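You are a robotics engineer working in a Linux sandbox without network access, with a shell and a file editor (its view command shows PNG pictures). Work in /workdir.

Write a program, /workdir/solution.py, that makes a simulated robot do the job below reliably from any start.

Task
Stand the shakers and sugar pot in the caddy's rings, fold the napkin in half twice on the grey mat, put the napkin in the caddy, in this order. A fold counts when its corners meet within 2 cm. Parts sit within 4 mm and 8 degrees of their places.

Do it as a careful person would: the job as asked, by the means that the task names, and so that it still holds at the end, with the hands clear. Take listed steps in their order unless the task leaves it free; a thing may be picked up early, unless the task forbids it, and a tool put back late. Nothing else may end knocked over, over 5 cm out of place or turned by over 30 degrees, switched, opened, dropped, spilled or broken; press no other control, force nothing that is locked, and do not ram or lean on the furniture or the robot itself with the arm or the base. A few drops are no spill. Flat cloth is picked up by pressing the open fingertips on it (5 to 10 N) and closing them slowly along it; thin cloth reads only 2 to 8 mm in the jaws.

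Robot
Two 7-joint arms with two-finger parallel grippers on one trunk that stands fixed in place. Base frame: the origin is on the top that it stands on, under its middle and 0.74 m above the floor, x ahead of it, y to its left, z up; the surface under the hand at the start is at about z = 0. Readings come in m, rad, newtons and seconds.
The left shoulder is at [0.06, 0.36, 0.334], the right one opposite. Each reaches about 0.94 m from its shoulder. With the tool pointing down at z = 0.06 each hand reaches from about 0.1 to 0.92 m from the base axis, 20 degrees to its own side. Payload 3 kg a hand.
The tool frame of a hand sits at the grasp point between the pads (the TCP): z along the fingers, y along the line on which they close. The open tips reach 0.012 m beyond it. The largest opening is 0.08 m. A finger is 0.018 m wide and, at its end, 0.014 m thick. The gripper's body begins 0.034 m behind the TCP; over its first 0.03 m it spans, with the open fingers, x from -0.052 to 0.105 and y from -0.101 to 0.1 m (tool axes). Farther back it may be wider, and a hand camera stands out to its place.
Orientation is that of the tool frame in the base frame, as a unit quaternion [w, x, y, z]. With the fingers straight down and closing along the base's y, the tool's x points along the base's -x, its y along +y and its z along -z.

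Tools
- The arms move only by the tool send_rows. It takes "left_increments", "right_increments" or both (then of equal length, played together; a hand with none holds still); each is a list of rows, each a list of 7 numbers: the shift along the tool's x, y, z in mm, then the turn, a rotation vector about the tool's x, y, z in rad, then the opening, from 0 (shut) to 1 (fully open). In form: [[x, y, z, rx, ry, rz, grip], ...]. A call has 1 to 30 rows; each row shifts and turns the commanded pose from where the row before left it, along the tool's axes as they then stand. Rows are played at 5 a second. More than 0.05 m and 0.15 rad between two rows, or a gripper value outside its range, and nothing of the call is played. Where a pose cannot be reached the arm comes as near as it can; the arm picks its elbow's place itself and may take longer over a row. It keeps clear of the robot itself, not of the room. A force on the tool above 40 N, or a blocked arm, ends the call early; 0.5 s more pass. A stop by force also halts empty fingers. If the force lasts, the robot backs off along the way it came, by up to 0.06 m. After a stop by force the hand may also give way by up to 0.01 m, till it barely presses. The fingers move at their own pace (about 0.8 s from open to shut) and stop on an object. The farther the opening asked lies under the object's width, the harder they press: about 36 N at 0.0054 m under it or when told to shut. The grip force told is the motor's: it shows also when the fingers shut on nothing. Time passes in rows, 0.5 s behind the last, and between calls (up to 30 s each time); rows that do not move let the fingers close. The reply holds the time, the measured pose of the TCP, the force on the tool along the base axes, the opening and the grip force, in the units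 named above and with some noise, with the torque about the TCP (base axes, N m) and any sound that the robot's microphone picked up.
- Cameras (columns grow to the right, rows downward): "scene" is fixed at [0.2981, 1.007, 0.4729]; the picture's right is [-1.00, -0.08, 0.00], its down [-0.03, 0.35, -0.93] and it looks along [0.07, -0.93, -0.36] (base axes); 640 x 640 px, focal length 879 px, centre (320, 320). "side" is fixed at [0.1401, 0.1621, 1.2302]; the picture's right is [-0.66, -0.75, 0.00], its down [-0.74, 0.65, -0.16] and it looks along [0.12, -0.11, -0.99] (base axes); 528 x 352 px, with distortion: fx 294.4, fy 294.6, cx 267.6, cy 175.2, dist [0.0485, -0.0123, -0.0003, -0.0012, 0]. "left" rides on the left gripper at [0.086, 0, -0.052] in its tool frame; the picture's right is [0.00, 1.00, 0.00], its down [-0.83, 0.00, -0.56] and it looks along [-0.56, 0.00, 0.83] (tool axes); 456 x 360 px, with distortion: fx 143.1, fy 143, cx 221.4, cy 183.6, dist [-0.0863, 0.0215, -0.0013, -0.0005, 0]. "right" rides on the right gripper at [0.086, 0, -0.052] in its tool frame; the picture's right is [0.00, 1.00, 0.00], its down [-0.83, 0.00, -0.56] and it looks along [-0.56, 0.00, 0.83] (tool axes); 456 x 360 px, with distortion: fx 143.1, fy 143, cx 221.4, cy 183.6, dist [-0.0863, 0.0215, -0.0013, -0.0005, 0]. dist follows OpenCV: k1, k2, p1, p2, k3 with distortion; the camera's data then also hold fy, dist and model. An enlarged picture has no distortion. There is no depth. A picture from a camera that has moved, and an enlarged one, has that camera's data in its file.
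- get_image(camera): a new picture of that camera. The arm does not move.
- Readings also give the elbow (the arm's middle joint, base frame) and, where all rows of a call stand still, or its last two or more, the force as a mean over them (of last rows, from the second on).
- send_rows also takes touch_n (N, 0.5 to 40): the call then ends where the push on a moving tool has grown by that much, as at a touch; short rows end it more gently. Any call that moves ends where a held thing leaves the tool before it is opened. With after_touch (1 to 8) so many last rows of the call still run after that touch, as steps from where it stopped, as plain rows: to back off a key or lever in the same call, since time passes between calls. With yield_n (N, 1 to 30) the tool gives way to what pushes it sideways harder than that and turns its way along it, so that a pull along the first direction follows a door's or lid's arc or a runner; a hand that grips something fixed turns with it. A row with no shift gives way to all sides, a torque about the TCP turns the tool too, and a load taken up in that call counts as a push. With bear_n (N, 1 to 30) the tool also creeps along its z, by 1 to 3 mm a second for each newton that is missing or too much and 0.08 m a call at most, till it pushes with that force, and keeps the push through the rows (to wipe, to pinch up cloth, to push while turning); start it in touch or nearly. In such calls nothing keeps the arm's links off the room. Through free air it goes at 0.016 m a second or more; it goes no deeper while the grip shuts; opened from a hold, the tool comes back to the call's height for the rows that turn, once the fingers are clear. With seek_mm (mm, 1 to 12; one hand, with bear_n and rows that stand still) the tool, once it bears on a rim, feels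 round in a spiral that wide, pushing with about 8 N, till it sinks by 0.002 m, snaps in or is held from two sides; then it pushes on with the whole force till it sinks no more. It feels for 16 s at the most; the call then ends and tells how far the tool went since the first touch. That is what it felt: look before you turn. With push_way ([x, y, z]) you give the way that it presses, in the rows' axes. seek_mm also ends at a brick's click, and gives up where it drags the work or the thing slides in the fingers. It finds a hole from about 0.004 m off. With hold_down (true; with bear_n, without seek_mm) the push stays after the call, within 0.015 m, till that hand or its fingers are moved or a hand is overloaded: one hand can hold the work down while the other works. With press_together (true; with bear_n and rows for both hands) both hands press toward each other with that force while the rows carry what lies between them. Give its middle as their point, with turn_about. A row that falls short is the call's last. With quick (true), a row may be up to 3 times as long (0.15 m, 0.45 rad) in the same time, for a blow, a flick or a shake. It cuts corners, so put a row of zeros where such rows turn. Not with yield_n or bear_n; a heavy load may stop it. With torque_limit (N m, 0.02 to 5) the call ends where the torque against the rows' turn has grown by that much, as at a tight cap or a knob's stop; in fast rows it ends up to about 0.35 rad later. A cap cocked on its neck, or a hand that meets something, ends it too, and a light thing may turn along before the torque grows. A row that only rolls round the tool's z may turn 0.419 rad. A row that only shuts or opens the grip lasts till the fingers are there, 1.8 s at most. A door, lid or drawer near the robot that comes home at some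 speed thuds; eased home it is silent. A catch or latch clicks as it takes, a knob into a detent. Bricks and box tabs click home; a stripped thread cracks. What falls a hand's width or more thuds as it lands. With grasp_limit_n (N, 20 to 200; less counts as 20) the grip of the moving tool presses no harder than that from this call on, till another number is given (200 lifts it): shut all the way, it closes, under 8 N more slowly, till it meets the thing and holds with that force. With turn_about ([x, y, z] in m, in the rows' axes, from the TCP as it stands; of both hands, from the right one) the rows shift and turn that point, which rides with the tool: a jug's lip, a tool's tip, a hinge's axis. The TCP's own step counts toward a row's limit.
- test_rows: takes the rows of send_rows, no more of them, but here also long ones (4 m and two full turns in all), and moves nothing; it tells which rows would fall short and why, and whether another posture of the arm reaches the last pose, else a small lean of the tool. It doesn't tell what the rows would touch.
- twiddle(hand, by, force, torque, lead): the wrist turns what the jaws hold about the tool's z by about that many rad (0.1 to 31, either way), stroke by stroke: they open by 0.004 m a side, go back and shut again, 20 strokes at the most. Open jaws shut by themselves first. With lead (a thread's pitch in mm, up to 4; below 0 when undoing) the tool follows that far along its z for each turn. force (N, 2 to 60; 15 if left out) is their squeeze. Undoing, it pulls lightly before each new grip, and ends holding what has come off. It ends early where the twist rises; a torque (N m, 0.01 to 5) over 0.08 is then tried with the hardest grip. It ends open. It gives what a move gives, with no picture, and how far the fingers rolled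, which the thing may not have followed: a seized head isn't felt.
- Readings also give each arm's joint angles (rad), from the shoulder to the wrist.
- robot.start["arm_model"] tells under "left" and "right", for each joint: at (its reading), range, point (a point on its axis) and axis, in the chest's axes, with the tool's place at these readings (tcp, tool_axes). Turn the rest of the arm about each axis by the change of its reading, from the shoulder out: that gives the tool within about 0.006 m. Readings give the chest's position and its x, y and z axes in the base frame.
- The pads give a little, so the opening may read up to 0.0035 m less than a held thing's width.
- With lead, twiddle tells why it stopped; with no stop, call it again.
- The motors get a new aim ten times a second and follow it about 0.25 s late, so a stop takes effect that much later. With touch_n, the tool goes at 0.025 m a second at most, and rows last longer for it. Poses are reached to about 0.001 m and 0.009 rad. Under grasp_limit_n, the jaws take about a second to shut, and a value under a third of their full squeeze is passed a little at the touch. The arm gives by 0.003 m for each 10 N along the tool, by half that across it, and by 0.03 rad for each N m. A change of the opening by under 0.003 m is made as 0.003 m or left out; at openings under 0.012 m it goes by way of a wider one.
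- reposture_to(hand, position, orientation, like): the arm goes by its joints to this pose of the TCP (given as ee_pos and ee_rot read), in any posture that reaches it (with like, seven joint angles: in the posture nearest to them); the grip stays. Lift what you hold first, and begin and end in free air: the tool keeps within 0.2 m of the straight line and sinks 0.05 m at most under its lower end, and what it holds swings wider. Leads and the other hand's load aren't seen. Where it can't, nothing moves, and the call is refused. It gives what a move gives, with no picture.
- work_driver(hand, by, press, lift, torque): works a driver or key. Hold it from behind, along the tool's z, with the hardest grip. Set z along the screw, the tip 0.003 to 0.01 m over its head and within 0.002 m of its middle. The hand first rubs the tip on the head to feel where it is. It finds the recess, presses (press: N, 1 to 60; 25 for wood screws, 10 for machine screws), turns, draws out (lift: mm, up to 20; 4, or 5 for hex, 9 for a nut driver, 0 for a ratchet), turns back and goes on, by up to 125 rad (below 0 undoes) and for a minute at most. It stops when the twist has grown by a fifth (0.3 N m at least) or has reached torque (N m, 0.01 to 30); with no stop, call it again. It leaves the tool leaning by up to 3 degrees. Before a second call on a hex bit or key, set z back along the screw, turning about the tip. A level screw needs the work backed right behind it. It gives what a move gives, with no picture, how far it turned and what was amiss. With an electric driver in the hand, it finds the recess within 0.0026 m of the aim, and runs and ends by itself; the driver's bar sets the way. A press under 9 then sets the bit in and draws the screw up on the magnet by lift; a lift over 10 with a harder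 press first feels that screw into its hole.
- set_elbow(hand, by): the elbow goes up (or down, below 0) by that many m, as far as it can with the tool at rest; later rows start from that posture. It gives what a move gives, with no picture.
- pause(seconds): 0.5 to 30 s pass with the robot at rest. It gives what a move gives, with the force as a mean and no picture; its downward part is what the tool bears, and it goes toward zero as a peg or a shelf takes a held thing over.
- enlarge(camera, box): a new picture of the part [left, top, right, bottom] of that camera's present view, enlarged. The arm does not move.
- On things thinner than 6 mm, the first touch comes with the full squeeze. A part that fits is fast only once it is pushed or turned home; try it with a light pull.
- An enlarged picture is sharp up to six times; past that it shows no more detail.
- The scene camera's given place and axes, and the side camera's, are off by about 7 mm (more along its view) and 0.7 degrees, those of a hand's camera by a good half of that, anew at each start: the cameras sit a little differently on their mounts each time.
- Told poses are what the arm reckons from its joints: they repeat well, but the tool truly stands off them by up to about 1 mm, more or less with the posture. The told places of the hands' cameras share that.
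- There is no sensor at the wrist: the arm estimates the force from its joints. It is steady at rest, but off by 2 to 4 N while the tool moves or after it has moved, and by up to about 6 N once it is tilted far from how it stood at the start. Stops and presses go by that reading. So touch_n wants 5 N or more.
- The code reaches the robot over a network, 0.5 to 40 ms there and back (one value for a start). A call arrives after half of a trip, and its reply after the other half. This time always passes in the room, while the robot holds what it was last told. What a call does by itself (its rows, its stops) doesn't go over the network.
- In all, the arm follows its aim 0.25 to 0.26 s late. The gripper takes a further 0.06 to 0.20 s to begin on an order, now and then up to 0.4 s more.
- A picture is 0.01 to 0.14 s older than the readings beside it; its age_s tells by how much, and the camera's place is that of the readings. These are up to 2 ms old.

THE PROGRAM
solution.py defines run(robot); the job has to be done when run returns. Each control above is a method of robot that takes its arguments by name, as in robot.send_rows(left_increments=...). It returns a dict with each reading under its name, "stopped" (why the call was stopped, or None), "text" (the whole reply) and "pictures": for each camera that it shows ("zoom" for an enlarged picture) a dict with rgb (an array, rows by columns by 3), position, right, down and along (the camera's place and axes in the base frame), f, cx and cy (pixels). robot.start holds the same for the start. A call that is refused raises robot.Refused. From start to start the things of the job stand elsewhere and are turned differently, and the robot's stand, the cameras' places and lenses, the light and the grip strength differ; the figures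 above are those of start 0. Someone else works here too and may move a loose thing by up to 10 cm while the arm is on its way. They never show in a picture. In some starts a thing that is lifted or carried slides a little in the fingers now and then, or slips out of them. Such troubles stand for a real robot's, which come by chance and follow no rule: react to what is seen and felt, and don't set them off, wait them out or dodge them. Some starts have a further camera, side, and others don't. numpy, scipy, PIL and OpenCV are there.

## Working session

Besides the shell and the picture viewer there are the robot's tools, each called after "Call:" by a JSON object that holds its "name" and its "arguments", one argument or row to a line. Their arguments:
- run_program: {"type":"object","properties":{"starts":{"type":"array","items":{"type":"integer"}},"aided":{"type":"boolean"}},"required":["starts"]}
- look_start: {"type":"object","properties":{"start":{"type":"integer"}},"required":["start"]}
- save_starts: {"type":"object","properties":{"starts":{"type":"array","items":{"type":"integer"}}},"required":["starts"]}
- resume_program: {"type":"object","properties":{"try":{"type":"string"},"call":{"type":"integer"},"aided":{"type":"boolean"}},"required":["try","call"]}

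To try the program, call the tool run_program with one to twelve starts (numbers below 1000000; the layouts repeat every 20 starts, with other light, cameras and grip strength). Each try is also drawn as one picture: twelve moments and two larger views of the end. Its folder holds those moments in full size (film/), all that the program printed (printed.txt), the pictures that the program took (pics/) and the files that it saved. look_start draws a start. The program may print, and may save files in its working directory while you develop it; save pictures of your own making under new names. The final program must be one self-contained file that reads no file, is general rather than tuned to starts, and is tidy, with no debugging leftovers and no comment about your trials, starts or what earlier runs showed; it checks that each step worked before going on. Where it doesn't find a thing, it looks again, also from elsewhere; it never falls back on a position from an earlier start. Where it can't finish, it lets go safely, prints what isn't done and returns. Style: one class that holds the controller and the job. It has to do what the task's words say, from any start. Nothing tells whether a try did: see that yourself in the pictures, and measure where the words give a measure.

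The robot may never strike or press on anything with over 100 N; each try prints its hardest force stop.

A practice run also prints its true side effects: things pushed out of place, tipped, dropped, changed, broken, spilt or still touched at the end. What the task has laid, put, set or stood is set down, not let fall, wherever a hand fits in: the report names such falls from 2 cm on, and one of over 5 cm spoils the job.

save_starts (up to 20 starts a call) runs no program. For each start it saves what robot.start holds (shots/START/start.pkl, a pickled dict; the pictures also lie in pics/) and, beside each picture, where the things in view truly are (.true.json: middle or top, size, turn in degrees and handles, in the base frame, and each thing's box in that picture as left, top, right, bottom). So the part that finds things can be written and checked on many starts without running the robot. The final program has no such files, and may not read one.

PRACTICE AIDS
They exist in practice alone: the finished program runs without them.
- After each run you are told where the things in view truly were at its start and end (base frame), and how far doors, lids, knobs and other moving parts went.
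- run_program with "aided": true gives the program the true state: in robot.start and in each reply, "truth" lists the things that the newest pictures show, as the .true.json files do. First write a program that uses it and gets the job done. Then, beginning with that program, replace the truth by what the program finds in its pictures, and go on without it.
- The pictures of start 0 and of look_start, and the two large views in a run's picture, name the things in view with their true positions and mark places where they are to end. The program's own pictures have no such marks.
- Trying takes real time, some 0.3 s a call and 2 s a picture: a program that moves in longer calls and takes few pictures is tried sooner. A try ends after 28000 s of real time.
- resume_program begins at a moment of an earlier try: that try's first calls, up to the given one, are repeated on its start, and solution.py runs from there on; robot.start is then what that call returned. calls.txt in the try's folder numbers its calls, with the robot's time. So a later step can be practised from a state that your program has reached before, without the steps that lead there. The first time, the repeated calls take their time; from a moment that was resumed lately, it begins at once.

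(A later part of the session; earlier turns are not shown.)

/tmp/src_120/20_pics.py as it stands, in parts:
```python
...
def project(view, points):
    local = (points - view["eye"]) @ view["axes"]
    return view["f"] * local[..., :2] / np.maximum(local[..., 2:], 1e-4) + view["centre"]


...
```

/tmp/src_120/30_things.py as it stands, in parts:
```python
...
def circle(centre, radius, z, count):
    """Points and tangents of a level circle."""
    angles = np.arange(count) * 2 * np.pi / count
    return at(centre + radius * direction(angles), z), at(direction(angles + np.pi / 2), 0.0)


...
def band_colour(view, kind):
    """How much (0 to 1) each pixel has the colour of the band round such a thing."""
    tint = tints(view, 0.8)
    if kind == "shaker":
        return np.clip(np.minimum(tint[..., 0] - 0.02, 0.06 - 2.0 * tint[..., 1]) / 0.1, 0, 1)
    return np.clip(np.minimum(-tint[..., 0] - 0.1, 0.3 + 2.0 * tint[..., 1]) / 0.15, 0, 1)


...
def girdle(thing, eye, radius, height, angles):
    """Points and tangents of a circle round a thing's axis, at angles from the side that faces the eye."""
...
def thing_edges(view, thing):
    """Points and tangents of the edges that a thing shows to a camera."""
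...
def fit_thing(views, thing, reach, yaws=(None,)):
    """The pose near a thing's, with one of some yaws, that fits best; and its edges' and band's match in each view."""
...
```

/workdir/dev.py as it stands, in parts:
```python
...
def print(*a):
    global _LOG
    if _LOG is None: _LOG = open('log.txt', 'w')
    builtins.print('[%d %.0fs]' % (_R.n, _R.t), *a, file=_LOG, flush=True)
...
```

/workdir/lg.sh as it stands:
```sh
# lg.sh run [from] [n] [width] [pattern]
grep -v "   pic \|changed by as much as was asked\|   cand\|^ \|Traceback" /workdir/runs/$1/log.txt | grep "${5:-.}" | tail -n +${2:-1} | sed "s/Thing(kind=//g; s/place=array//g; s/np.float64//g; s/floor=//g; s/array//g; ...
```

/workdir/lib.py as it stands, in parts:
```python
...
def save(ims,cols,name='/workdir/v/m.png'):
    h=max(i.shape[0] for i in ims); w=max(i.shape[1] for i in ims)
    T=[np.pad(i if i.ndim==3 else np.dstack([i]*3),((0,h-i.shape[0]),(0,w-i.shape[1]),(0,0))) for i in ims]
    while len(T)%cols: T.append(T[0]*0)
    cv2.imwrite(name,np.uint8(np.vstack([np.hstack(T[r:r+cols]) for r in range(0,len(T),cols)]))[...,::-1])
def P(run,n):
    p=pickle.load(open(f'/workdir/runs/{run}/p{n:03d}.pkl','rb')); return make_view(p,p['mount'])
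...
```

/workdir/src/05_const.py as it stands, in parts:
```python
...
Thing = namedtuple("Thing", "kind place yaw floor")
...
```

Call:
{"name": "run_program", "arguments": {
  "starts": [121,128,133,134,135,136,137,138,139,140,142,143],
  "aided": true
}}

```text
start 121: the program ran to its end; ended at 361 s after 174 calls; force stops 0; side effects: none; picture: runs/121_start121/film.png
truly, at the start (base frame, m): shaker middle [0.232, 0.28, 0.037], turned 112.0 degrees; shaker middle [0.421, 0.312, 0.037], turned 122.0 degrees; sugar pot middle [0.34, 0.346, 0.037], turned 117.0 degrees; napkin middle [0.276, 0.108, 0.014], its own corners [[0.219, 0.187, 0.001], [0.19, 0.031, 0.001], [0.351, 0.022, 0.001], [0.353, 0.205, 0.001]], 30% lying open; grey mat top [0.4, -0.285, 0.0], turned 90.0 degrees; caddy top [0.575, 0.125, 0.005], turned 90.0 degrees; caddy middle [0.544, 0.125, 0.013], turned 90.0 degrees
truly, at the end (base frame, m): shaker middle [0.427, 0.204, 0.042], turned 158.0 degrees; shaker middle [0.428, 0.048, 0.042], turned 93.0 degrees; sugar pot middle [0.428, 0.126, 0.042], turned 102.0 degrees; napkin middle [0.588, 0.122, 0.01], its own corners [[0.516, 0.026, 0.009], [0.519, 0.04, 0.007], [0.516, 0.031, 0.012], [0.516, 0.04, 0.014]], 25% lying open; grey mat top [0.4, -0.285, 0.0], turned 90.0 degrees; caddy top [0.575, 0.127, 0.005], turned 90.0 degrees; pink t-shirt middle [0.287, -0.716, 0.033], its own corners (two of the hem, then the upper outer ends) [[0.271, -0.763, 0.001], [0.274, -0.698, 0.001], [0.27, -0.63, 0.001], [0.326, -0.78, 0.001]], the middle of its top edge [0.284, -0.672, 0.04], 18% lying open; folded purple t-shirt middle [0.541, -0.694, 0.052], turned -90.0 degrees; folded purple t-shirt middle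 [0.547, -0.7, 0.031], turned -89.0 degrees; folded purple t-shirt middle [0.55, -0.695, 0.01], turned -91.0 degrees

start 128: the program ran to its end; ended at 360 s after 174 calls; force stops 0; side effects: none; picture: runs/121_start128/film.png
truly, at the start (base frame, m): shaker middle [0.129, 0.158, 0.037], turned 82.0 degrees; shaker middle [0.293, 0.255, 0.037], turned 126.0 degrees; sugar pot middle [0.411, 0.356, 0.037], turned 107.0 degrees; napkin middle [0.276, 0.108, 0.014], its own corners [[0.219, 0.187, 0.001], [0.19, 0.031, 0.001], [0.351, 0.022, 0.001], [0.353, 0.205, 0.001]], 30% lying open; grey mat top [0.4, -0.285, 0.0], turned 90.0 degrees; caddy top [0.575, 0.125, 0.005], turned 90.0 degrees; caddy middle [0.544, 0.125, 0.013], turned 90.0 degrees
truly, at the end (base frame, m): shaker middle [0.426, 0.204, 0.042], turned 52.0 degrees; shaker middle [0.427, 0.049, 0.042], turned 157.0 degrees; sugar pot middle [0.427, 0.128, 0.042], turned 63.0 degrees; napkin middle [0.575, 0.128, 0.01], its own corners [[0.496, 0.052, 0.006], [0.498, 0.059, 0.007], [0.479, 0.049, 0.006], [0.486, 0.06, 0.011]], 26% lying open; grey mat top [0.4, -0.285, 0.0], turned 90.0 degrees; caddy top [0.575, 0.128, 0.005], turned 91.0 degrees; pink t-shirt middle [0.287, -0.716, 0.033], its own corners (two of the hem, then the upper outer ends) [[0.271, -0.763, 0.001], [0.274, -0.698, 0.001], [0.27, -0.63, 0.001], [0.326, -0.78, 0.001]], the middle of its top edge [0.284, -0.672, 0.04], 18% lying open; folded purple t-shirt middle [0.541, -0.694, 0.052], turned -90.0 degrees; folded purple t-shirt middle [0.547, -0.7, 0.031], turned -89.0 degrees; folded purple t-shirt middle [0.55, -0.695, 0.01], turned -91.0 degrees

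start 133: the program ran to its end; ended at 237 s after 127 calls; force stops 0; side effects: none; picture: runs/121_start133/film.png
truly, at the start (base frame, m): shaker middle [0.132, 0.218, 0.037], turned 95.0 degrees; shaker middle [0.311, 0.205, 0.037], turned 75.0 degrees; sugar pot middle [0.24, 0.234, 0.037], turned 127.0 degrees; napkin middle [0.226, 0.058, 0.014], its own corners [[0.169, 0.137, 0.001], [0.14, -0.019, 0.001], [0.301, -0.028, 0.001], [0.303, 0.155, 0.001]], 30% lying open; grey mat top [0.35, -0.335, 0.0], turned 90.0 degrees; caddy top [0.525, 0.075, 0.005], turned 90.0 degrees; caddy middle [0.494, 0.075, 0.013], turned 90.0 degrees
truly, at the end (base frame, m): shaker middle [0.377, 0.152, 0.042], turned 20.0 degrees; shaker middle [0.377, -0.003, 0.042], turned 60.0 degrees; sugar pot middle [0.377, 0.074, 0.042], turned 69.0 degrees; napkin middle [0.448, -0.247, 0.002], its own corners [[0.277, -0.418, 0.013], [0.276, -0.091, 0.001], [0.613, -0.079, 0.001], [0.614, -0.392, 0.013]], 95% lying open; grey mat top [0.35, -0.335, 0.0], turned 90.0 degrees; caddy top [0.525, 0.075, 0.005], turned 90.0 degrees; folded purple t-shirt middle [0.491, -0.744, 0.052], turned -90.0 degrees; folded purple t-shirt middle [0.497, -0.75, 0.031], turned -89.0 degrees; pink t-shirt middle [0.237, -0.766, 0.033], its own corners (two of the hem, then the upper outer ends) [[0.221, -0.813, 0.001], [0.224, -0.748, 0.001], [0.22, -0.68, 0.001], [0.276, -0.83, 0.001]], the middle of its top edge [0.234, -0.722, 0.04], 18% lying open; folded purple t-shirt middle [0.5, -0.745, 0.01], turned -91.0 degrees

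start 134: the program ran to its end; ended at 431 s after 211 calls; force stops 0; side effects: none; picture: runs/121_start134/film.png
truly, at the start (base frame, m): shaker middle [0.303, 0.297, 0.037], turned 129.0 degrees; shaker middle [0.454, 0.289, 0.037], turned 73.0 degrees; sugar pot middle [0.379, 0.351, 0.037], turned 103.0 degrees; napkin middle [0.276, 0.108, 0.014], its own corners [[0.219, 0.187, 0.001], [0.19, 0.031, 0.001], [0.351, 0.022, 0.001], [0.353, 0.205, 0.001]], 30% lying open; grey mat top [0.4, -0.285, 0.0], turned 90.0 degrees; caddy top [0.575, 0.125, 0.005], turned 90.0 degrees; caddy middle [0.544, 0.125, 0.013], turned 90.0 degrees
truly, at the end (base frame, m): shaker middle [0.426, 0.204, 0.042], turned 115.0 degrees; shaker middle [0.427, 0.049, 0.042], turned 13.0 degrees; sugar pot middle [0.427, 0.126, 0.042], turned 104.0 degrees; napkin middle [0.578, 0.136, 0.011], its own corners [[0.496, 0.061, 0.006], [0.499, 0.067, 0.007], [0.488, 0.054, 0.008], [0.507, 0.051, 0.006]], 25% lying open; grey mat top [0.4, -0.285, 0.0], turned 90.0 degrees; caddy top [0.575, 0.127, 0.005], turned 90.0 degrees; pink t-shirt middle [0.287, -0.716, 0.033], its own corners (two of the hem, then the upper outer ends) [[0.271, -0.763, 0.001], [0.274, -0.698, 0.001], [0.27, -0.63, 0.001], [0.326, -0.78, 0.001]], the middle of its top edge [0.284, -0.672, 0.04], 18% lying open; folded purple t-shirt middle [0.541, -0.694, 0.052], turned -90.0 degrees; folded purple t-shirt middle [0.547, -0.7, 0.031], turned -89.0 degrees; folded purple t-shirt middle [0.55, -0.695, 0.01], turned -91.0 degrees

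start 135: the program ran to its end; ended at 503 s after 238 calls; force stops 0; side effects: none; picture: runs/121_start135/film.png
truly, at the start (base frame, m): shaker middle [0.272, 0.299, 0.037], turned 95.0 degrees; shaker middle [0.355, 0.269, 0.037], turned 105.0 degrees; sugar pot middle [0.363, 0.353, 0.037], turned 104.0 degrees; napkin middle [0.276, 0.108, 0.014], its own corners [[0.219, 0.187, 0.001], [0.19, 0.031, 0.001], [0.351, 0.022, 0.001], [0.353, 0.205, 0.001]], 30% lying open; grey mat top [0.4, -0.285, 0.0], turned 90.0 degrees; caddy top [0.575, 0.125, 0.005], turned 90.0 degrees; caddy middle [0.544, 0.125, 0.013], turned 90.0 degrees
truly, at the end (base frame, m): shaker middle [0.428, 0.202, 0.042], turned 139.0 degrees; shaker middle [0.429, 0.047, 0.042], turned 30.0 degrees; sugar pot middle [0.428, 0.124, 0.042], turned 143.0 degrees; napkin middle [0.578, 0.117, 0.01], its own corners [[0.496, 0.026, 0.006], [0.511, 0.046, 0.006], [0.509, 0.035, 0.006], [0.493, 0.043, 0.024]], 27% lying open; grey mat top [0.4, -0.285, 0.0], turned 90.0 degrees; caddy top [0.575, 0.126, 0.005], turned 90.0 degrees; pink t-shirt middle [0.287, -0.716, 0.033], its own corners (two of the hem, then the upper outer ends) [[0.271, -0.763, 0.001], [0.274, -0.698, 0.001], [0.27, -0.63, 0.001], [0.326, -0.78, 0.001]], the middle of its top edge [0.284, -0.672, 0.04], 18% lying open; folded purple t-shirt middle [0.541, -0.694, 0.052], turned -90.0 degrees; folded purple t-shirt middle [0.547, -0.7, 0.031], turned -89.0 degrees; folded purple t-shirt middle [0.55, -0.695, 0.01], turned -91.0 degrees

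start 136: the program ran to its end; ended at 510 s after 216 calls; force stops 0; side effects: none; picture: runs/121_start136/film.png
truly, at the start (base frame, m): shaker middle [0.283, 0.231, 0.037], turned 97.0 degrees; shaker middle [0.336, 0.282, 0.037], turned 86.0 degrees; sugar pot middle [0.381, 0.357, 0.037], turned 58.0 degrees; napkin middle [0.276, 0.108, 0.014], its own corners [[0.219, 0.187, 0.001], [0.19, 0.031, 0.001], [0.351, 0.022, 0.001], [0.353, 0.205, 0.001]], 30% lying open; grey mat top [0.4, -0.285, 0.0], turned 90.0 degrees; caddy top [0.575, 0.125, 0.005], turned 90.0 degrees; caddy middle [0.544, 0.125, 0.013], turned 90.0 degrees
truly, at the end (base frame, m): shaker middle [0.428, 0.202, 0.042], turned 52.0 degrees; shaker middle [0.428, 0.047, 0.042], turned 71.0 degrees; sugar pot middle [0.429, 0.126, 0.042], turned 13.0 degrees; napkin middle [0.579, 0.126, 0.01], its own corners [[0.496, 0.047, 0.007], [0.497, 0.055, 0.007], [0.48, 0.055, 0.009], [0.496, 0.054, 0.01]], 26% lying open; grey mat top [0.4, -0.285, 0.0], turned 90.0 degrees; caddy top [0.575, 0.125, 0.005], turned 90.0 degrees; pink t-shirt middle [0.287, -0.716, 0.033], its own corners (two of the hem, then the upper outer ends) [[0.271, -0.763, 0.001], [0.274, -0.698, 0.001], [0.27, -0.63, 0.001], [0.326, -0.78, 0.001]], the middle of its top edge [0.284, -0.672, 0.04], 18% lying open; folded purple t-shirt middle [0.541, -0.694, 0.052], turned -90.0 degrees; folded purple t-shirt middle [0.547, -0.7, 0.031], turned -89.0 degrees; folded purple t-shirt middle [0.55, -0.696, 0.01], turned -91.0 degrees

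start 137: the program ran to its end; ended at 467 s after 215 calls; force stops 0; side effects: none; picture: runs/121_start137/film.png
truly, at the start (base frame, m): shaker middle [0.285, 0.312, 0.037], turned 127.0 degrees; shaker middle [0.307, 0.252, 0.037], turned 102.0 degrees; sugar pot middle [0.408, 0.34, 0.037], turned 72.0 degrees; napkin middle [0.276, 0.108, 0.014], its own corners [[0.219, 0.187, 0.001], [0.19, 0.031, 0.001], [0.351, 0.022, 0.001], [0.353, 0.205, 0.001]], 30% lying open; grey mat top [0.4, -0.285, 0.0], turned 90.0 degrees; caddy top [0.575, 0.125, 0.005], turned 90.0 degrees; caddy middle [0.544, 0.125, 0.013], turned 90.0 degrees
truly, at the end (base frame, m): shaker middle [0.427, 0.205, 0.042], turned 172.0 degrees; shaker middle [0.427, 0.049, 0.042], turned 57.0 degrees; sugar pot middle [0.426, 0.126, 0.042], turned 73.0 degrees; napkin middle [0.582, 0.12, 0.009], its own corners [[0.514, 0.028, 0.017], [0.501, 0.049, 0.006], [0.504, 0.034, 0.006], [0.51, 0.036, 0.022]], 26% lying open; grey mat top [0.4, -0.285, 0.0], turned 90.0 degrees; caddy top [0.575, 0.127, 0.005], turned 90.0 degrees; pink t-shirt middle [0.287, -0.716, 0.033], its own corners (two of the hem, then the upper outer ends) [[0.271, -0.763, 0.001], [0.274, -0.698, 0.001], [0.27, -0.63, 0.001], [0.326, -0.78, 0.001]], the middle of its top edge [0.284, -0.672, 0.04], 18% lying open; folded purple t-shirt middle [0.541, -0.694, 0.052], turned -90.0 degrees; folded purple t-shirt middle [0.547, -0.7, 0.031], turned -89.0 degrees; folded purple t-shirt middle [0.55, -0.696, 0.01], turned -91.0 degrees

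start 138: the program ran to its end; ended at 179 s after 95 calls; force stops 0; side effects: sugar pot is still touched; picture: runs/121_start138/film.png
truly, at the start (base frame, m): shaker middle [0.084, 0.174, 0.037], turned 84.0 degrees; shaker middle [0.333, 0.239, 0.037], turned 96.0 degrees; sugar pot middle [0.33, 0.323, 0.037], turned 101.0 degrees; napkin middle [0.276, 0.108, 0.014], its own corners [[0.219, 0.187, 0.001], [0.19, 0.031, 0.001], [0.351, 0.022, 0.001], [0.353, 0.205, 0.001]], 30% lying open; grey mat top [0.4, -0.285, 0.0], turned 90.0 degrees; caddy top [0.575, 0.125, 0.005], turned 90.0 degrees; caddy middle [0.544, 0.125, 0.013], turned 90.0 degrees
truly, at the end (base frame, m): shaker middle [0.427, 0.197, 0.042], turned 39.0 degrees; shaker middle [0.428, 0.042, 0.042], turned 81.0 degrees; sugar pot middle [0.427, 0.119, 0.068], turned 147.0 degrees; napkin middle [0.276, 0.108, 0.014], its own corners [[0.219, 0.187, 0.001], [0.19, 0.031, 0.001], [0.351, 0.022, 0.001], [0.353, 0.205, 0.001]], 30% lying open; grey mat top [0.4, -0.285, 0.0], turned 90.0 degrees; caddy top [0.575, 0.122, 0.005], turned 91.0 degrees; caddy middle [0.544, 0.122, 0.013], turned 91.0 degrees
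EXC TypeError: CaddyJob.attempt() got multiple values for argument 'step'

start 139: the program ran to its end; ended at 398 s after 215 calls; force stops 0; side effects: none; picture: runs/121_start139/film.png
truly, at the start (base frame, m): shaker middle [0.257, 0.33, 0.037], turned 62.0 degrees; shaker middle [0.253, 0.26, 0.037], turned 97.0 degrees; sugar pot middle [0.366, 0.325, 0.037], turned 73.0 degrees; napkin middle [0.276, 0.108, 0.014], its own corners [[0.219, 0.187, 0.001], [0.19, 0.031, 0.001], [0.351, 0.022, 0.001], [0.353, 0.205, 0.001]], 30% lying open; grey mat top [0.4, -0.285, 0.0], turned 90.0 degrees; caddy top [0.575, 0.125, 0.005], turned 90.0 degrees; caddy middle [0.544, 0.125, 0.013], turned 90.0 degrees
truly, at the end (base frame, m): shaker middle [0.427, 0.048, 0.042], turned -28.0 degrees; shaker middle [0.428, 0.204, 0.042], turned 173.0 degrees; sugar pot middle [0.428, 0.125, 0.042], turned 53.0 degrees; napkin middle [0.584, 0.125, 0.01], its own corners [[0.509, 0.032, 0.008], [0.513, 0.041, 0.008], [0.512, 0.033, 0.013], [0.521, 0.04, 0.015]], 26% lying open; grey mat top [0.4, -0.285, 0.0], turned 90.0 degrees; caddy top [0.575, 0.127, 0.005], turned 90.0 degrees; pink t-shirt middle [0.287, -0.716, 0.033], its own corners (two of the hem, then the upper outer ends) [[0.271, -0.763, 0.001], [0.274, -0.698, 0.001], [0.27, -0.63, 0.001], [0.326, -0.78, 0.001]], the middle of its top edge [0.284, -0.672, 0.04], 18% lying open; folded purple t-shirt middle [0.541, -0.694, 0.052], turned -90.0 degrees; folded purple t-shirt middle [0.547, -0.7, 0.031], turned -89.0 degrees; folded purple t-shirt middle [0.55, -0.695, 0.01], turned -91.0 degrees

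start 140: the program ran to its end; ended at 362 s after 172 calls; force stops 0; side effects: none; picture: runs/121_start140/film.png
truly, at the start (base frame, m): shaker middle [0.137, 0.21, 0.037], turned 102.0 degrees; shaker middle [0.464, 0.287, 0.037], turned 108.0 degrees; sugar pot middle [0.249, 0.315, 0.037], turned 91.0 degrees; napkin middle [0.276, 0.108, 0.014], its own corners [[0.219, 0.187, 0.001], [0.19, 0.031, 0.001], [0.351, 0.022, 0.001], [0.353, 0.205, 0.001]], 30% lying open; grey mat top [0.4, -0.285, 0.0], turned 90.0 degrees; caddy top [0.575, 0.125, 0.005], turned 90.0 degrees; caddy middle [0.544, 0.125, 0.013], turned 90.0 degrees
truly, at the end (base frame, m): shaker middle [0.428, 0.204, 0.042], turned 71.0 degrees; shaker middle [0.427, 0.048, 0.042], turned 64.0 degrees; sugar pot middle [0.428, 0.125, 0.042], turned 1.0 degrees; napkin middle [0.586, 0.134, 0.01], its own corners [[0.511, 0.04, 0.01], [0.515, 0.054, 0.007], [0.514, 0.043, 0.013], [0.526, 0.043, 0.014]], 25% lying open; grey mat top [0.4, -0.285, 0.0], turned 90.0 degrees; caddy top [0.575, 0.127, 0.005], turned 90.0 degrees; pink t-shirt middle [0.287, -0.716, 0.033], its own corners (two of the hem, then the upper outer ends) [[0.271, -0.763, 0.001], [0.274, -0.698, 0.001], [0.27, -0.63, 0.001], [0.326, -0.78, 0.001]], the middle of its top edge [0.284, -0.672, 0.04], 18% lying open; folded purple t-shirt middle [0.541, -0.694, 0.052], turned -90.0 degrees; folded purple t-shirt middle [0.547, -0.7, 0.031], turned -89.0 degrees; folded purple t-shirt middle [0.55, -0.696, 0.01], turned -91.0 degrees

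start 142: the program ran to its end; ended at 411 s after 191 calls; force stops 0; side effects: none; picture: runs/121_start142/film.png
truly, at the start (base frame, m): shaker middle [0.093, 0.122, 0.037], turned 121.0 degrees; shaker middle [0.362, 0.236, 0.037], turned 91.0 degrees; sugar pot middle [0.284, 0.255, 0.037], turned 125.0 degrees; napkin middle [0.276, 0.108, 0.014], its own corners [[0.219, 0.187, 0.001], [0.19, 0.031, 0.001], [0.351, 0.022, 0.001], [0.353, 0.205, 0.001]], 30% lying open; grey mat top [0.4, -0.285, 0.0], turned 90.0 degrees; caddy top [0.575, 0.125, 0.005], turned 90.0 degrees; caddy middle [0.544, 0.125, 0.013], turned 90.0 degrees
truly, at the end (base frame, m): shaker middle [0.428, 0.204, 0.042], turned -59.0 degrees; shaker middle [0.428, 0.049, 0.042], turned 61.0 degrees; sugar pot middle [0.427, 0.125, 0.042], turned 38.0 degrees; napkin middle [0.583, 0.127, 0.009], its own corners [[0.496, 0.047, 0.009], [0.499, 0.055, 0.008], [0.501, 0.044, 0.014], [0.521, 0.043, 0.017]], 26% lying open; grey mat top [0.4, -0.285, 0.0], turned 90.0 degrees; caddy top [0.574, 0.128, 0.005], turned 91.0 degrees; pink t-shirt middle [0.287, -0.716, 0.033], its own corners (two of the hem, then the upper outer ends) [[0.271, -0.763, 0.001], [0.274, -0.698, 0.001], [0.27, -0.63, 0.001], [0.326, -0.78, 0.001]], the middle of its top edge [0.284, -0.672, 0.04], 18% lying open; folded purple t-shirt middle [0.541, -0.694, 0.052], turned -90.0 degrees; folded purple t-shirt middle [0.547, -0.7, 0.031], turned -89.0 degrees; folded purple t-shirt middle [0.55, -0.695, 0.01], turned -91.0 degrees

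start 143: the program ran to its end; ended at 390 s after 187 calls; force stops 0; side effects: none; picture: runs/121_start143/film.png
truly, at the start (base frame, m): shaker middle [0.132, 0.166, 0.037], turned 78.0 degrees; shaker middle [0.346, 0.255, 0.037], turned 122.0 degrees; sugar pot middle [0.369, 0.357, 0.037], turned 122.0 degrees; napkin middle [0.276, 0.108, 0.014], its own corners [[0.219, 0.187, 0.001], [0.19, 0.031, 0.001], [0.351, 0.022, 0.001], [0.353, 0.205, 0.001]], 30% lying open; grey mat top [0.4, -0.285, 0.0], turned 90.0 degrees; caddy top [0.575, 0.125, 0.005], turned 90.0 degrees; caddy middle [0.544, 0.125, 0.013], turned 90.0 degrees
truly, at the end (base frame, m): shaker middle [0.426, 0.204, 0.042], turned 49.0 degrees; shaker middle [0.427, 0.049, 0.042], turned 93.0 degrees; sugar pot middle [0.427, 0.128, 0.042], turned 79.0 degrees; napkin middle [0.588, 0.125, 0.01], its own corners [[0.507, 0.035, 0.009], [0.51, 0.041, 0.009], [0.509, 0.039, 0.012], [0.53, 0.044, 0.016]], 26% lying open; grey mat top [0.4, -0.285, 0.0], turned 90.0 degrees; caddy top [0.574, 0.129, 0.005], turned 91.0 degrees; pink t-shirt middle [0.287, -0.716, 0.033], its own corners (two of the hem, then the upper outer ends) [[0.271, -0.763, 0.001], [0.274, -0.698, 0.001], [0.27, -0.63, 0.001], [0.326, -0.78, 0.001]], the middle of its top edge [0.284, -0.672, 0.04], 18% lying open; folded purple t-shirt middle [0.541, -0.694, 0.052], turned -90.0 degrees; folded purple t-shirt middle [0.547, -0.7, 0.031], turned -89.0 degrees; folded purple t-shirt middle [0.55, -0.696, 0.01], turned -91.0 degrees
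```

```bash
cd /workdir; python3 st.py 121; sh lg.sh 121_start138 1 60 230 | tail -32; grep -h "caddy\|seated" runs/121_start1{28,43}/log.txt | grep -v pic | cut -c1-120
```

```text
121 n4 F1(3 4 -2)(-1 -9 7) |(2 8 1)(-2 -3 7)(7 4 11) 13 |(3 14 -2)(-4 6 3)(20 14 6) 25 |(3 14 -2)(0 5 3)(0 14 5) 14
128 n4 F1(3 3 -1)(1 -9 6) |(2 5 1)(-15 -8 1)(-5 -1 9) 21 |(3 7 1)(-17 -3 0)(-6 8 6) 22 |(2 7 1)(-17 -3 0)(-10 8 5) 21
133 n12 T9  no corner of the napkin can be reached
134 n4 F1(2 2 0)(0 -5 4) |(2 4 1)(-7 -7 0)(4 -6 2) 14 |(2 7 1)(-8 -7 2)(5 -7 2) 17 |(3 6 1)(-8 -7 2)(11 -10 0) 19 T5  the sugar pot isn't where it was
135 n8 F1(0 -1 12)(-17 -5 -8) |(0 -9 1)(-23 -3 15)(0 -20 0) 32 |(-2 -11 1)(-17 -3 19)(-9 -18 0) 25 |(-2 -11 0)(-18 -3 18)(-15 -20 0) 25 T3  an arm fell short of its aim
136 n4 F1(3 4 -1)(-1 -10 6) |(1 6 1)(-15 -4 5)(2 4 13) 20 |(1 7 0)(-15 7 2)(0 9 3) 16 |(1 8 0)(-16 8 2)(0 7 3) 18 T1  no way to take the shakers or the pot was found
137 n6 F1(8 -22 3)(-17 10 -2) |(9 -23 -1)(1 -16 15)(11 -22 11) 26 |(4 -15 0)(-4 -5 16)(4 -14 11) 20 |(3 -15 0)(9 -13 16)(13 -21 11) 27
138 n0 T4  an arm fell short of its aim
139 n4 F1(4 4 -1)(1 -7 6) |(2 6 1)(-2 -4 9)(6 1 10) 13 |(4 8 -1)(-2 0 5)(24 6 5) 26 |(4 9 0)(3 1 5)(12 8 7) 16 T1  the sugar pot wasn't caught
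140 n4 F1(4 3 -1)(1 -8 7) |(2 6 1)(-4 -5 7)(8 0 11) 13 |(4 14 -1)(-1 3 4)(14 3 3) 15 |(4 14 -3)(3 3 3)(15 3 4) 17
142 n4 F1(3 3 -1)(-2 -10 5) |(2 7 1)(-3 -5 9)(9 -1 11) 15 |(3 9 0)(-4 -4 6)(21 -3 1) 25 |(3 8 -1)(5 -3 5)(25 -4 8) 26 T1  the sugar pot wasn't caught
143 n4 F1(4 3 -1)(-2 -8 7) |(2 5 1)(-7 1 6)(3 5 4) 11 |(3 6 0)(-6 5 2)(18 13 4) 25 |(3 6 0)(2 4 3)(23 9 7) 25 T1  the sugar pot wasn't caught
[28 54s] plan 'shaker',([0.3326,0.2382]),yaw=None,0.0) right 1.05 0.097 3 'shaker',([0.427 ,0.0466]),yaw=None,0.005)
[30 59s] inspect 'shaker',([0.3324,0.2372]),yaw=None,0.0) [0.8513] [0.6766]
[35 68s] caddy [ 0.5738 0.123 -0.003 ] 0.6675861386461635
[37 71s] depth 0.0008000000000000021
[40 74s] caddy [ 0.5736 0.1233 -0.0085] 0.734978475414376
[41 74s] seated [ 0.0002 -0.0012] [0.8167]
[42 74s] plan 'shaker',([0.0818,0.1746]),yaw=None,0.0) right 1.83 0.097 3 'shaker',([0.4273,0.2023]),yaw=None,0.005)
[44 77s] inspect 'shaker',([0.0836,0.1724]),yaw=None,0.0) [0.7472] [0.7371]
[49 87s] caddy [ 0.5738 0.1225 -0.0028] 0.6698903645206408
[51 90s] depth -0.0005999999999999964
[54 93s] caddy [ 0.5731 0.1225 -0.0036] 0.7053966213745986
[55 93s] seated [ 0.0012 -0.0002] [0.7774]
[56 93s] plan 'sugar pot',([0.329 ,0.3234]),yaw=None,0.0) right 1.31 0.094 4 'sugar pot',([0.4261,0.1231]),yaw=None,0.005)
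[58 96s] inspect 'sugar pot',([0.3292,0.3212]),yaw=None,0.0) [0.7873] [0.1448]
[60 99s] Trouble: the hand met something on its way to the sugar pot
[68 113s] plan 'sugar pot',([0.2822,0.3062]),yaw=None,0.0) right 0.26 0.094 3 'sugar pot',([0.4261,0.1231]),yaw=None,0.005)
[70 117s] inspect 'sugar pot',([0.2888,0.306 ]),yaw=None,0.0) [0.5226] [0.6671]
[70 117s] Trouble: the sugar pot isn't where it was
[76 128s] plan 'sugar pot',([0.2822,0.3062]),yaw=None,0.0) right 0.26 0.094 3 'sugar pot',([0.4261,0.1231]),yaw=None,0.005)
[78 132s] inspect 'sugar pot',([0.2884,0.3056]),yaw=None,0.0) [0.5302] [0.6706]
[78 132s] Trouble: the sugar pot isn't where it was
[84 144s] plan 'sugar pot',([0.2818,0.3062]),yaw=None,0.0) right 0.26 0.094 3 'sugar pot',([0.4261,0.1231]),yaw=None,0.005)
[86 147s] inspect 'sugar pot',([0.2824,0.3044]),yaw=None,0.0) [0.7624] [0.1918]
[91 156s] caddy [ 0.5736 0.1223 -0.002 ] 0.5742510110074078
[94 178s] >> put_in_ring the right tool went since the first touch: [-0.0006,-0.0042,-0.0005]
[94 178s] Trouble: an arm fell short of its aim
RuntimeError: an arm fell short of its aim
During handling of the above exception,another exception occurred:
TypeError: CaddyJob.attempt() got multiple values for argument 'step'
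[31 52s] caddy [ 0.5754  0.1265 -0.0006] 0.6918809677567506
[36 58s] caddy [ 0.5755  0.1258 -0.0056] 0.7384799382257515
[37 58s] seated [-0.0004  0.0012] [0.7872]
[45 70s] caddy [0.5752 0.127  0.0024] 0.7297976847425139
[50 76s] caddy [ 0.5753  0.1257 -0.0056] 0.7245313381885673
[51 76s] seated [-0.0014  0.0002] [0.7702]
[60 93s] caddy [0.5759 0.1265 0.002 ] 0.5575244194709462
[65 99s] caddy [ 0.5761  0.1264 -0.0014] 0.6544913610247257
[66 99s] seated [-0.0002  0.0002] [0.8015]
[31 56s] caddy [ 0.5752  0.1253 -0.0047] 0.6465928696784464
[36 62s] caddy [0.5744 0.1254 0.0025] 0.7453304999437378
[37 62s] seated [0.0002 0.0008] [0.8295]
[45 74s] caddy [0.5752 0.126  0.0046] 0.7427666614004125
[50 80s] caddy [ 0.5751  0.1253 -0.0004] 0.7194548745585588
[51 80s] seated [0.0006 0.0004] [0.7874]
[73 121s] caddy [0.5749 0.1278 0.0037] 0.5649213962124063
[78 127s] caddy [0.5743 0.1275 0.004 ] 0.6624245351751075
[79 127s] seated [0.0012 0.0004] [0.8043]
```

```bash
cd /workdir; for s in 134 136 139 142 143; do echo == $s; sh lg.sh 121_start$s 1 70 200 "plan\|inspect\|Trouble\|>>" | grep -v "shaker',(.*None.*0.005)$" | awk '/sugar|Trouble/' | head -16; done; sed -n 1,184p src/30_things.py | sed -n '60,184p'
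```

```text
== 134
[52 78s] plan 'sugar pot',([0.379,0.353]),yaw=None,0.0) right 1.05 0.094 4 'sugar pot',([0.4273,0.1248]),yaw=None,0.005)
[54 80s] inspect 'sugar pot',([0.382 ,0.3572]),yaw=None,0.0) [0.5243] [0.6836]
[54 80s] Trouble: the sugar pot isn't where it was
[60 92s] plan 'sugar pot',([0.3794,0.3534]),yaw=None,0.0) right 1.05 0.094 4 'sugar pot',([0.4273,0.1248]),yaw=None,0.005)
[62 96s] inspect 'sugar pot',([0.3816,0.3572]),yaw=None,0.0) [0.5428] [0.6683]
[62 96s] Trouble: the sugar pot isn't where it was
[68 107s] plan 'sugar pot',([0.3794,0.3534]),yaw=None,0.0) right 1.05 0.094 4 'sugar pot',([0.4273,0.1248]),yaw=None,0.005)
[70 111s] inspect 'sugar pot',([0.382 ,0.3568]),yaw=None,0.0) [0.5393] [0.6611]
[70 111s] Trouble: the sugar pot isn't where it was
[76 123s] plan 'sugar pot',([0.3794,0.3534]),yaw=None,0.0) right 1.05 0.094 4 'sugar pot',([0.4273,0.1248]),yaw=None,0.005)
[78 127s] inspect 'sugar pot',([0.3824,0.3572]),yaw=None,0.0) [0.5282] [0.6638]
[78 127s] Trouble: the sugar pot isn't where it was
[84 138s] plan 'sugar pot',([0.379,0.353]),yaw=None,0.0) right 1.05 0.094 4 'sugar pot',([0.4273,0.1248]),yaw=None,0.005)
[86 142s] inspect 'sugar pot',([0.382 ,0.3568]),yaw=None,0.0) [0.5448] [0.6491]
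[86 142s] Trouble: the sugar pot isn't where it was
[92 154s] plan 'sugar pot',([0.379 ,0.3538]),yaw=None,0.0) right 1.05 0.094 4 'sugar pot',([0.4273,0.1248]),yaw=None,0.005)
== 136
[51 136s] plan 'sugar pot',([0.3814,0.3578]),yaw=None,0.0) left 0.0 0.094 3 'sugar pot',([0.4282,0.1242]),yaw=None,0.005)
[53 138s] inspect 'sugar pot',([0.3812,0.3572]),yaw=None,0.0) [0.7432] [0.0882]
[81 190s] Trouble: no way to take the shakers or the pot was found
== 139
[83 97s] plan 'sugar pot',([0.3682,0.3254]),yaw=None,0.0) right 1.31 0.094 4 'sugar pot',([0.4296,0.1255]),yaw=None,0.005)
[85 100s] inspect 'sugar pot',([0.3684,0.3256]),yaw=None,0.0) [0.7732] [0.0913]
[88 105s] Trouble: the sugar pot wasn't caught
[96 119s] plan 'sugar pot',([0.3118,0.299 ]),yaw=None,0.0) right 1.31 0.094 4 'sugar pot',([0.4296,0.1255]),yaw=None,0.005)
[98 123s] inspect 'sugar pot',([0.3112,0.2996]),yaw=None,0.0) [0.7623] [0.0732]
== 142
[57 102s] plan 'sugar pot',([0.285 ,0.2558]),yaw=None,0.0) right 2.09 0.094 3 'sugar pot',([0.4293,0.1255]),yaw=None,0.005)
[59 105s] inspect 'sugar pot',([0.2848,0.2564]),yaw=None,0.0) [0.797] [0.1272]
[62 110s] Trouble: the sugar pot wasn't caught
[71 126s] plan 'sugar pot',([0.217 ,0.2922]),yaw=None,0.0) right 2.36 0.094 3 'sugar pot',([0.4293,0.1255]),yaw=None,0.005)
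[73 132s] inspect 'sugar pot',([0.2168,0.2912]),yaw=None,0.0) [0.7634] [0.4863]
== 143
[52 80s] plan 'sugar pot',([0.369 ,0.3602]),yaw=None,0.0) right 1.05 0.094 4 'sugar pot',([0.4281,0.1254]),yaw=None,0.005)
[54 83s] inspect 'sugar pot',([0.3696,0.3592]),yaw=None,0.0) [0.7535] [0.2173]
[57 89s] Trouble: the sugar pot wasn't caught
[66 108s] plan 'sugar pot',([0.4682,0.375 ]),yaw=None,0.0) left 0.0 0.141 3 'sugar pot',([0.4281,0.1254]),yaw=None,0.005)
[68 111s] inspect 'sugar pot',([0.4668,0.374 ]),yaw=None,0.0) [0.7052] [0.2566]
        if match[where] > best[0]:
            best = (match[where], np.r_[grid[where], angle])
    return best[1] if best[0] > 0.5 else None


def fit_caddy(view, caddy, reach, turn):
    """The caddy's pose fitted to the rims of its rings and tray, and how well they match."""
    slopes = gradients(view, 0.8)

    def scores(angle, shifts):
        return edge_strength(view, slopes, *caddy_edges(caddy + [0, 0, angle]), shifts, 0.05)

    shifts = floor_grid([-reach] * 2, [reach + 1e-6] * 2, 0.001).reshape(-1, 2)
    angles = np.arange(-turn, turn + 1e-6, 0.008)
    table = np.array([scores(angle, shifts) for angle in angles])
    row, column = np.unravel_index(np.argmax(table), table.shape)
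    start = np.r_[shifts[column], angles[row]]
    fine = minimize(lambda x: -scores(x[2] if turn else 0.0, x[None, :2])[0], start, method="Nelder-Mead",
                    options={"initial_simplex": start + np.r_[[[0, 0, 0]], np.diag([5e-4, 5e-4, 3e-3])],
                             "xatol": 1e-4, "fatol": 1e-3})
    return caddy + fine.x * [1, 1, bool(turn)], -fine.fun


def band_colour(view, kind):
    """How much (0 to 1) each pixel has the colour of the band round such a thing."""
    tint = tints(view, 0.8)
    if kind == "shaker":
        return np.clip(np.minimum(tint[..., 0] - 0.02, 0.06 - 2.0 * tint[..., 1]) / 0.1, 0, 1)
    return np.clip(np.minimum(-tint[..., 0] - 0.1, 0.3 + 2.0 * tint[..., 1]) / 0.15, 0, 1)


def hold_point(thing):
    """Where on its axis a thing is gripped. It stands if its yaw is None, else it lies with its top that way."""
    shape = THINGS[thing.kind]
    return at(thing.place, thing.floor + shape["hold" if thing.yaw is None else "radius"])


def girdle(thing, eye, radius, height, angles):
    """Points and tangents of a circle round a thing's axis, at angles from the side that faces the eye."""
    axis = UP if thing.yaw is None else at(direction(thing.yaw), 0.0)
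    centre = hold_point(thing) + (height - THINGS[thing.kind]["hold"]) * axis
    across = unit(np.cross(axis, eye - centre))
    plane = np.array([np.cross(across, axis), across])
    return centre + radius * direction(angles) @ plane, direction(angles + np.pi / 2) @ plane


def band_match(view, colour, thing, shifts):
    """For each level shift of a thing, how much (0 to 1) its band shows the colour and its surroundings don't."""
    shape = THINGS[thing.kind]

    def mean(radius, heights):
        points = np.concatenate([girdle(thing, view["eye"], radius, z, np.linspace(-1.2, 1.2, 7))[0] for z in heights])
        return np.nan_to_num(sample(colour, project(view, points + at(shifts, 0.0)[:, None]))).mean(1)

    beside = mean(shape["radius"] + 0.03, shape["band"][:1]) + mean(0.008, (THING_TOP - 0.008,))
    return mean(shape["radius"], np.linspace(*shape["band"], 3)) - beside


def thing_edges(view, thing):
    """Points and tangents of the edges that a thing shows to a camera."""
    shape = THINGS[thing.kind]
    around = np.arange(48) * np.pi / 24
    surface = np.concatenate([girdle(thing, view["eye"], r, z, around)[0] for r, z in shape["outline"]])
    hull = surface[cv2.convexHull(np.float32(project(view, surface)), returnPoints=False)[:, 0]]
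    curves = [girdle(thing, view["eye"], r, z, np.linspace(-1.4, 1.4, 20)) for r, z in shape["rims"]]
    for a, b in zip(hull, np.roll(hull, -1, 0)):
        count = max(1, round(length(b - a) / 0.003))
        curves.append((a + (b - a) * (np.arange(count)[:, None] + 0.5) / count, np.tile(unit(b - a), (count, 1))))
    return [np.concatenate(part) for part in zip(*curves)]


def fit_thing(views, thing, reach, yaws=(None,)):
    """The pose near a thing's, with one of some yaws, that fits best; and its edges' and band's match in each view."""
    maps = [(view, gradients(view, 0.8), band_colour(view, thing.kind)) for view in views]

    def best_of(poses, span, cell):
        shifts = floor_grid([-span] * 2, [span + 1e-6] * 2, cell).reshape(-1, 2)
        best = (-np.inf,)
        for pose in poses:
            edges = np.array([edge_strength(view, slopes, *thing_edges(view, pose), shifts, 0.02)
                              for view, slopes, _ in maps])
            band = np.array([band_match(view, colour, pose, shifts) for view, _, colour in maps])
            merit = (edges + 0.3 * band).sum(0)
            k = np.argmax(merit)
            if merit[k] > best[0]:
                best = (merit[k], pose._replace(place=pose.place + shifts[k]), edges[:, k], band[:, k])
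        return best[1:]

    thing = best_of([thing._replace(yaw=yaw) for yaw in yaws], reach, max(0.001, reach / 14))[0]
    turns = [None] if thing.yaw is None else thing.yaw + np.linspace(-0.16, 0.16, 9)
    return best_of([thing._replace(yaw=yaw) for yaw in turns], 0.003, 0.0004)


def spot_things(views, kind, count):
    """The places on the table where the views agree best on the colour of such a thing's band, best first."""
    cell = 0.004
    grid = floor_grid((0.0, -0.55), (0.75, 0.55), cell)
    seen = []
    for view in views:
        colour = np.nan_to_num(sample(band_colour(view, kind), project(view, at(grid, 0.035))))
        seen.append(ndimage.gaussian_filter(colour, 0.014 / cell) - ndimage.gaussian_filter(colour, 0.04 / cell))
    match = np.sqrt(np.sort(np.clip(seen, 0, 1), 0)[-2:].prod(0))
    spots = []
    while len(spots) < count and match.max() > 0.01:
        spots.append(grid[np.unravel_index(np.argmax(match), match.shape)])
        match[np.linalg.norm(grid - spots[-1], axis=2) < 0.04] = 0
    return spots


def find_things(views, wanted, taken):
    """Those of the wanted kinds of things that two or more views show, apart from the taken places."""
    found = []
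    for kind in sorted(set(wanted)):
        fits = []
        for spot in spot_things(views, kind, wanted.count(kind) + len(taken) + 2):
            if all(length(spot - place) > 0.03 for place in taken):
                thing, edges, band = fit_thing(views, Thing(kind, spot, None, 0.0), 0.028, ANY_YAW)
                print("   cand", kind, (spot * 1000).round(), (thing.place * 1000).round(), thing.yaw, edges, band)  #D
                if np.sort(edges)[-2] > 0.55 and np.sort(band)[-2:].sum() > 0.45:
                    fits.append((np.sort(edges + 0.3 * band)[-2:].sum(), thing))
        for _, thing in sorted(fits, key=lambda fit: -fit[0]):
            if (sum(other.kind == kind for other in found) < wanted.count(kind)
                    and all(length(other.place - thing.place) > 0.03 for other in found)):
                found.append(thing)
    return found
```

```bash
cd /workdir; cat > q1.py <<'E'
from lib import *
ims=[]
for run,n in (('121_start134',54),('121_start139',85),('121_start138',70),('121_start136',53)):
    v=P(run,n); T=[t for t in v['picture']['truth'] if t['name']=='sugar pot'][0]
    th=Thing('sugar pot',np.array(T['centre'][:2]),None,0.0)
    im=np.uint8(v['rgb']).copy(); b=np.uint8(255*band_colour(v,'sugar pot')); b=np.dstack([b]*3)
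    for p in project(v,thing_edges(v,th)[0]): cv2.circle(im,tuple(np.int32(p)),1,(255,0,0),-1)
    for z in np.linspace(.016,.034,3):
        for p in project(v,girdle(th,v['eye'],.024,z,np.linspace(-1.2,1.2,7))[0]): cv2.circle(b,tuple(np.int32(p)),2,(255,0,0),-1)
    for p in project(v,np.r_[girdle(th,v['eye'],.054,.016,np.linspace(-1.2,1.2,7))[0],girdle(th,v['eye'],.008,.065,np.linspace(-1.2,1.2,7))[0]]): cv2.circle(b,tuple(np.int32(p)),2,(0,255,0),-1)
    print(run,th.place,fit_thing([v],th,.001))
    ims+=[cv2.resize(i,(400,int(400*i.shape[0]/i.shape[1]))) for i in (im,b)]
save(ims,4)
E
python3 q1.py; sed -n 1,75p src/20_pics.py
```

```text
121_start134 [0.38 0.35] (Thing(kind='sugar pot', place=array([0.38, 0.35]), yaw=None, floor=0.0), array([0.76]), array([0.17], dtype=float32))
121_start139 [0.37 0.33] (Thing(kind='sugar pot', place=array([0.37, 0.33]), yaw=None, floor=0.0), array([0.77]), array([0.09], dtype=float32))
121_start138 [0.28 0.3 ] (Thing(kind='sugar pot', place=array([0.28, 0.3 ]), yaw=None, floor=0.0), array([0.75]), array([0.2], dtype=float32))
121_start136 [0.38 0.36] (Thing(kind='sugar pot', place=array([0.38, 0.36]), yaw=None, floor=0.0), array([0.74]), array([0.08], dtype=float32))


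# ---------------------------------------------------------------- pictures

def make_view(picture, mount=np.zeros(6)):
    """A picture with its camera, corrected by the mount's error (shift, turn) in the camera's own axes."""
    axes = np.array([picture["right"], picture["down"], picture["along"]], float).T
    return {"picture": picture, "rgb": np.float32(picture["rgb"]), "f": picture["f"],
            "centre": np.array([picture["cx"], picture["cy"]]) - 0.5,
            "eye": np.array(picture["position"]) + axes @ mount[:3],
            "axes": axes @ Rotation.from_rotvec(mount[3:]).as_matrix()}


def project(view, points):
    local = (points - view["eye"]) @ view["axes"]
    return view["f"] * local[..., :2] / np.maximum(local[..., 2:], 1e-4) + view["centre"]


def on_plane(view, pixels, z=0.0):
    rays = at((pixels - view["centre"]) / view["f"], 1.0) @ view["axes"].T
    return (view["eye"] + rays * ((z - view["eye"][2]) / rays[..., 2:]))[..., :2]


def sample(image, pixels):
    """The picture's values at any array of pixel places; NaN outside of it."""
    flat = np.float32(np.clip(pixels, -1e4, 1e4)).reshape(-1, 2)
    padded = np.concatenate([flat, np.zeros((-len(flat) % 1024, 2), np.float32)]).reshape(-1, 1024, 2)
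    values = cv2.remap(image, padded, None, cv2.INTER_LINEAR, borderMode=cv2.BORDER_CONSTANT,
                       borderValue=(np.nan,) * 4)
    return values.reshape((-1,) + image.shape[2:])[:len(flat)].reshape(pixels.shape[:-1] + image.shape[2:])


def floor_grid(low, high, cell):
    return np.stack(np.meshgrid(np.arange(low[0], high[0], cell), np.arange(low[1], high[1], cell),
                                indexing="ij"), -1)


def log_colour(view, blur):
    return np.log(cv2.GaussianBlur(view["rgb"], (0, 0), blur) + 6.0)


def largest_blob(mask):
    labels, count = ndimage.label(mask)
    if count == 0:
        return mask
    return labels == 1 + np.argmax(np.bincount(labels.ravel())[1:])


def disc(radius):
    return cv2.getStructuringElement(cv2.MORPH_ELLIPSE, (2 * radius + 1, 2 * radius + 1))


def opened(mask, radius):
    return cv2.morphologyEx(np.uint8(mask), cv2.MORPH_OPEN, disc(radius)) > 0


def closed(mask, radius):
    return cv2.morphologyEx(np.uint8(mask), cv2.MORPH_CLOSE, disc(radius)) > 0


def steps_across(view, image, points, normals, reach, least):
    """Pixels where the image rises most steeply near 3D points along their normals, and which were found."""
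    offsets = np.arange(-reach, reach + 1e-6, 0.0005)
    profiles = sample(image, project(view, points[:, None] + offsets[:, None] * normals[:, None]))
    slopes = np.nan_to_num(profiles[:, 4:] - profiles[:, :-4])
    best = np.clip(np.argmax(slopes, 1), 1, slopes.shape[1] - 2)
    before, peak, after = (slopes[np.arange(len(best)), best + k] for k in (-1, 0, 1))
    shift = np.clip((after - before) / (2 * (2 * peak - before - after) + 1e-9), -1, 1)
    found = (peak > least) & (peak >= np.maximum(before, after))
    return project(view, points + (offsets[best + 2] + 0.0005 * shift)[:, None] * normals), found


# ---------------------------------------------------------------- the mat, and the cameras' mounts

def find_mat(view):
```

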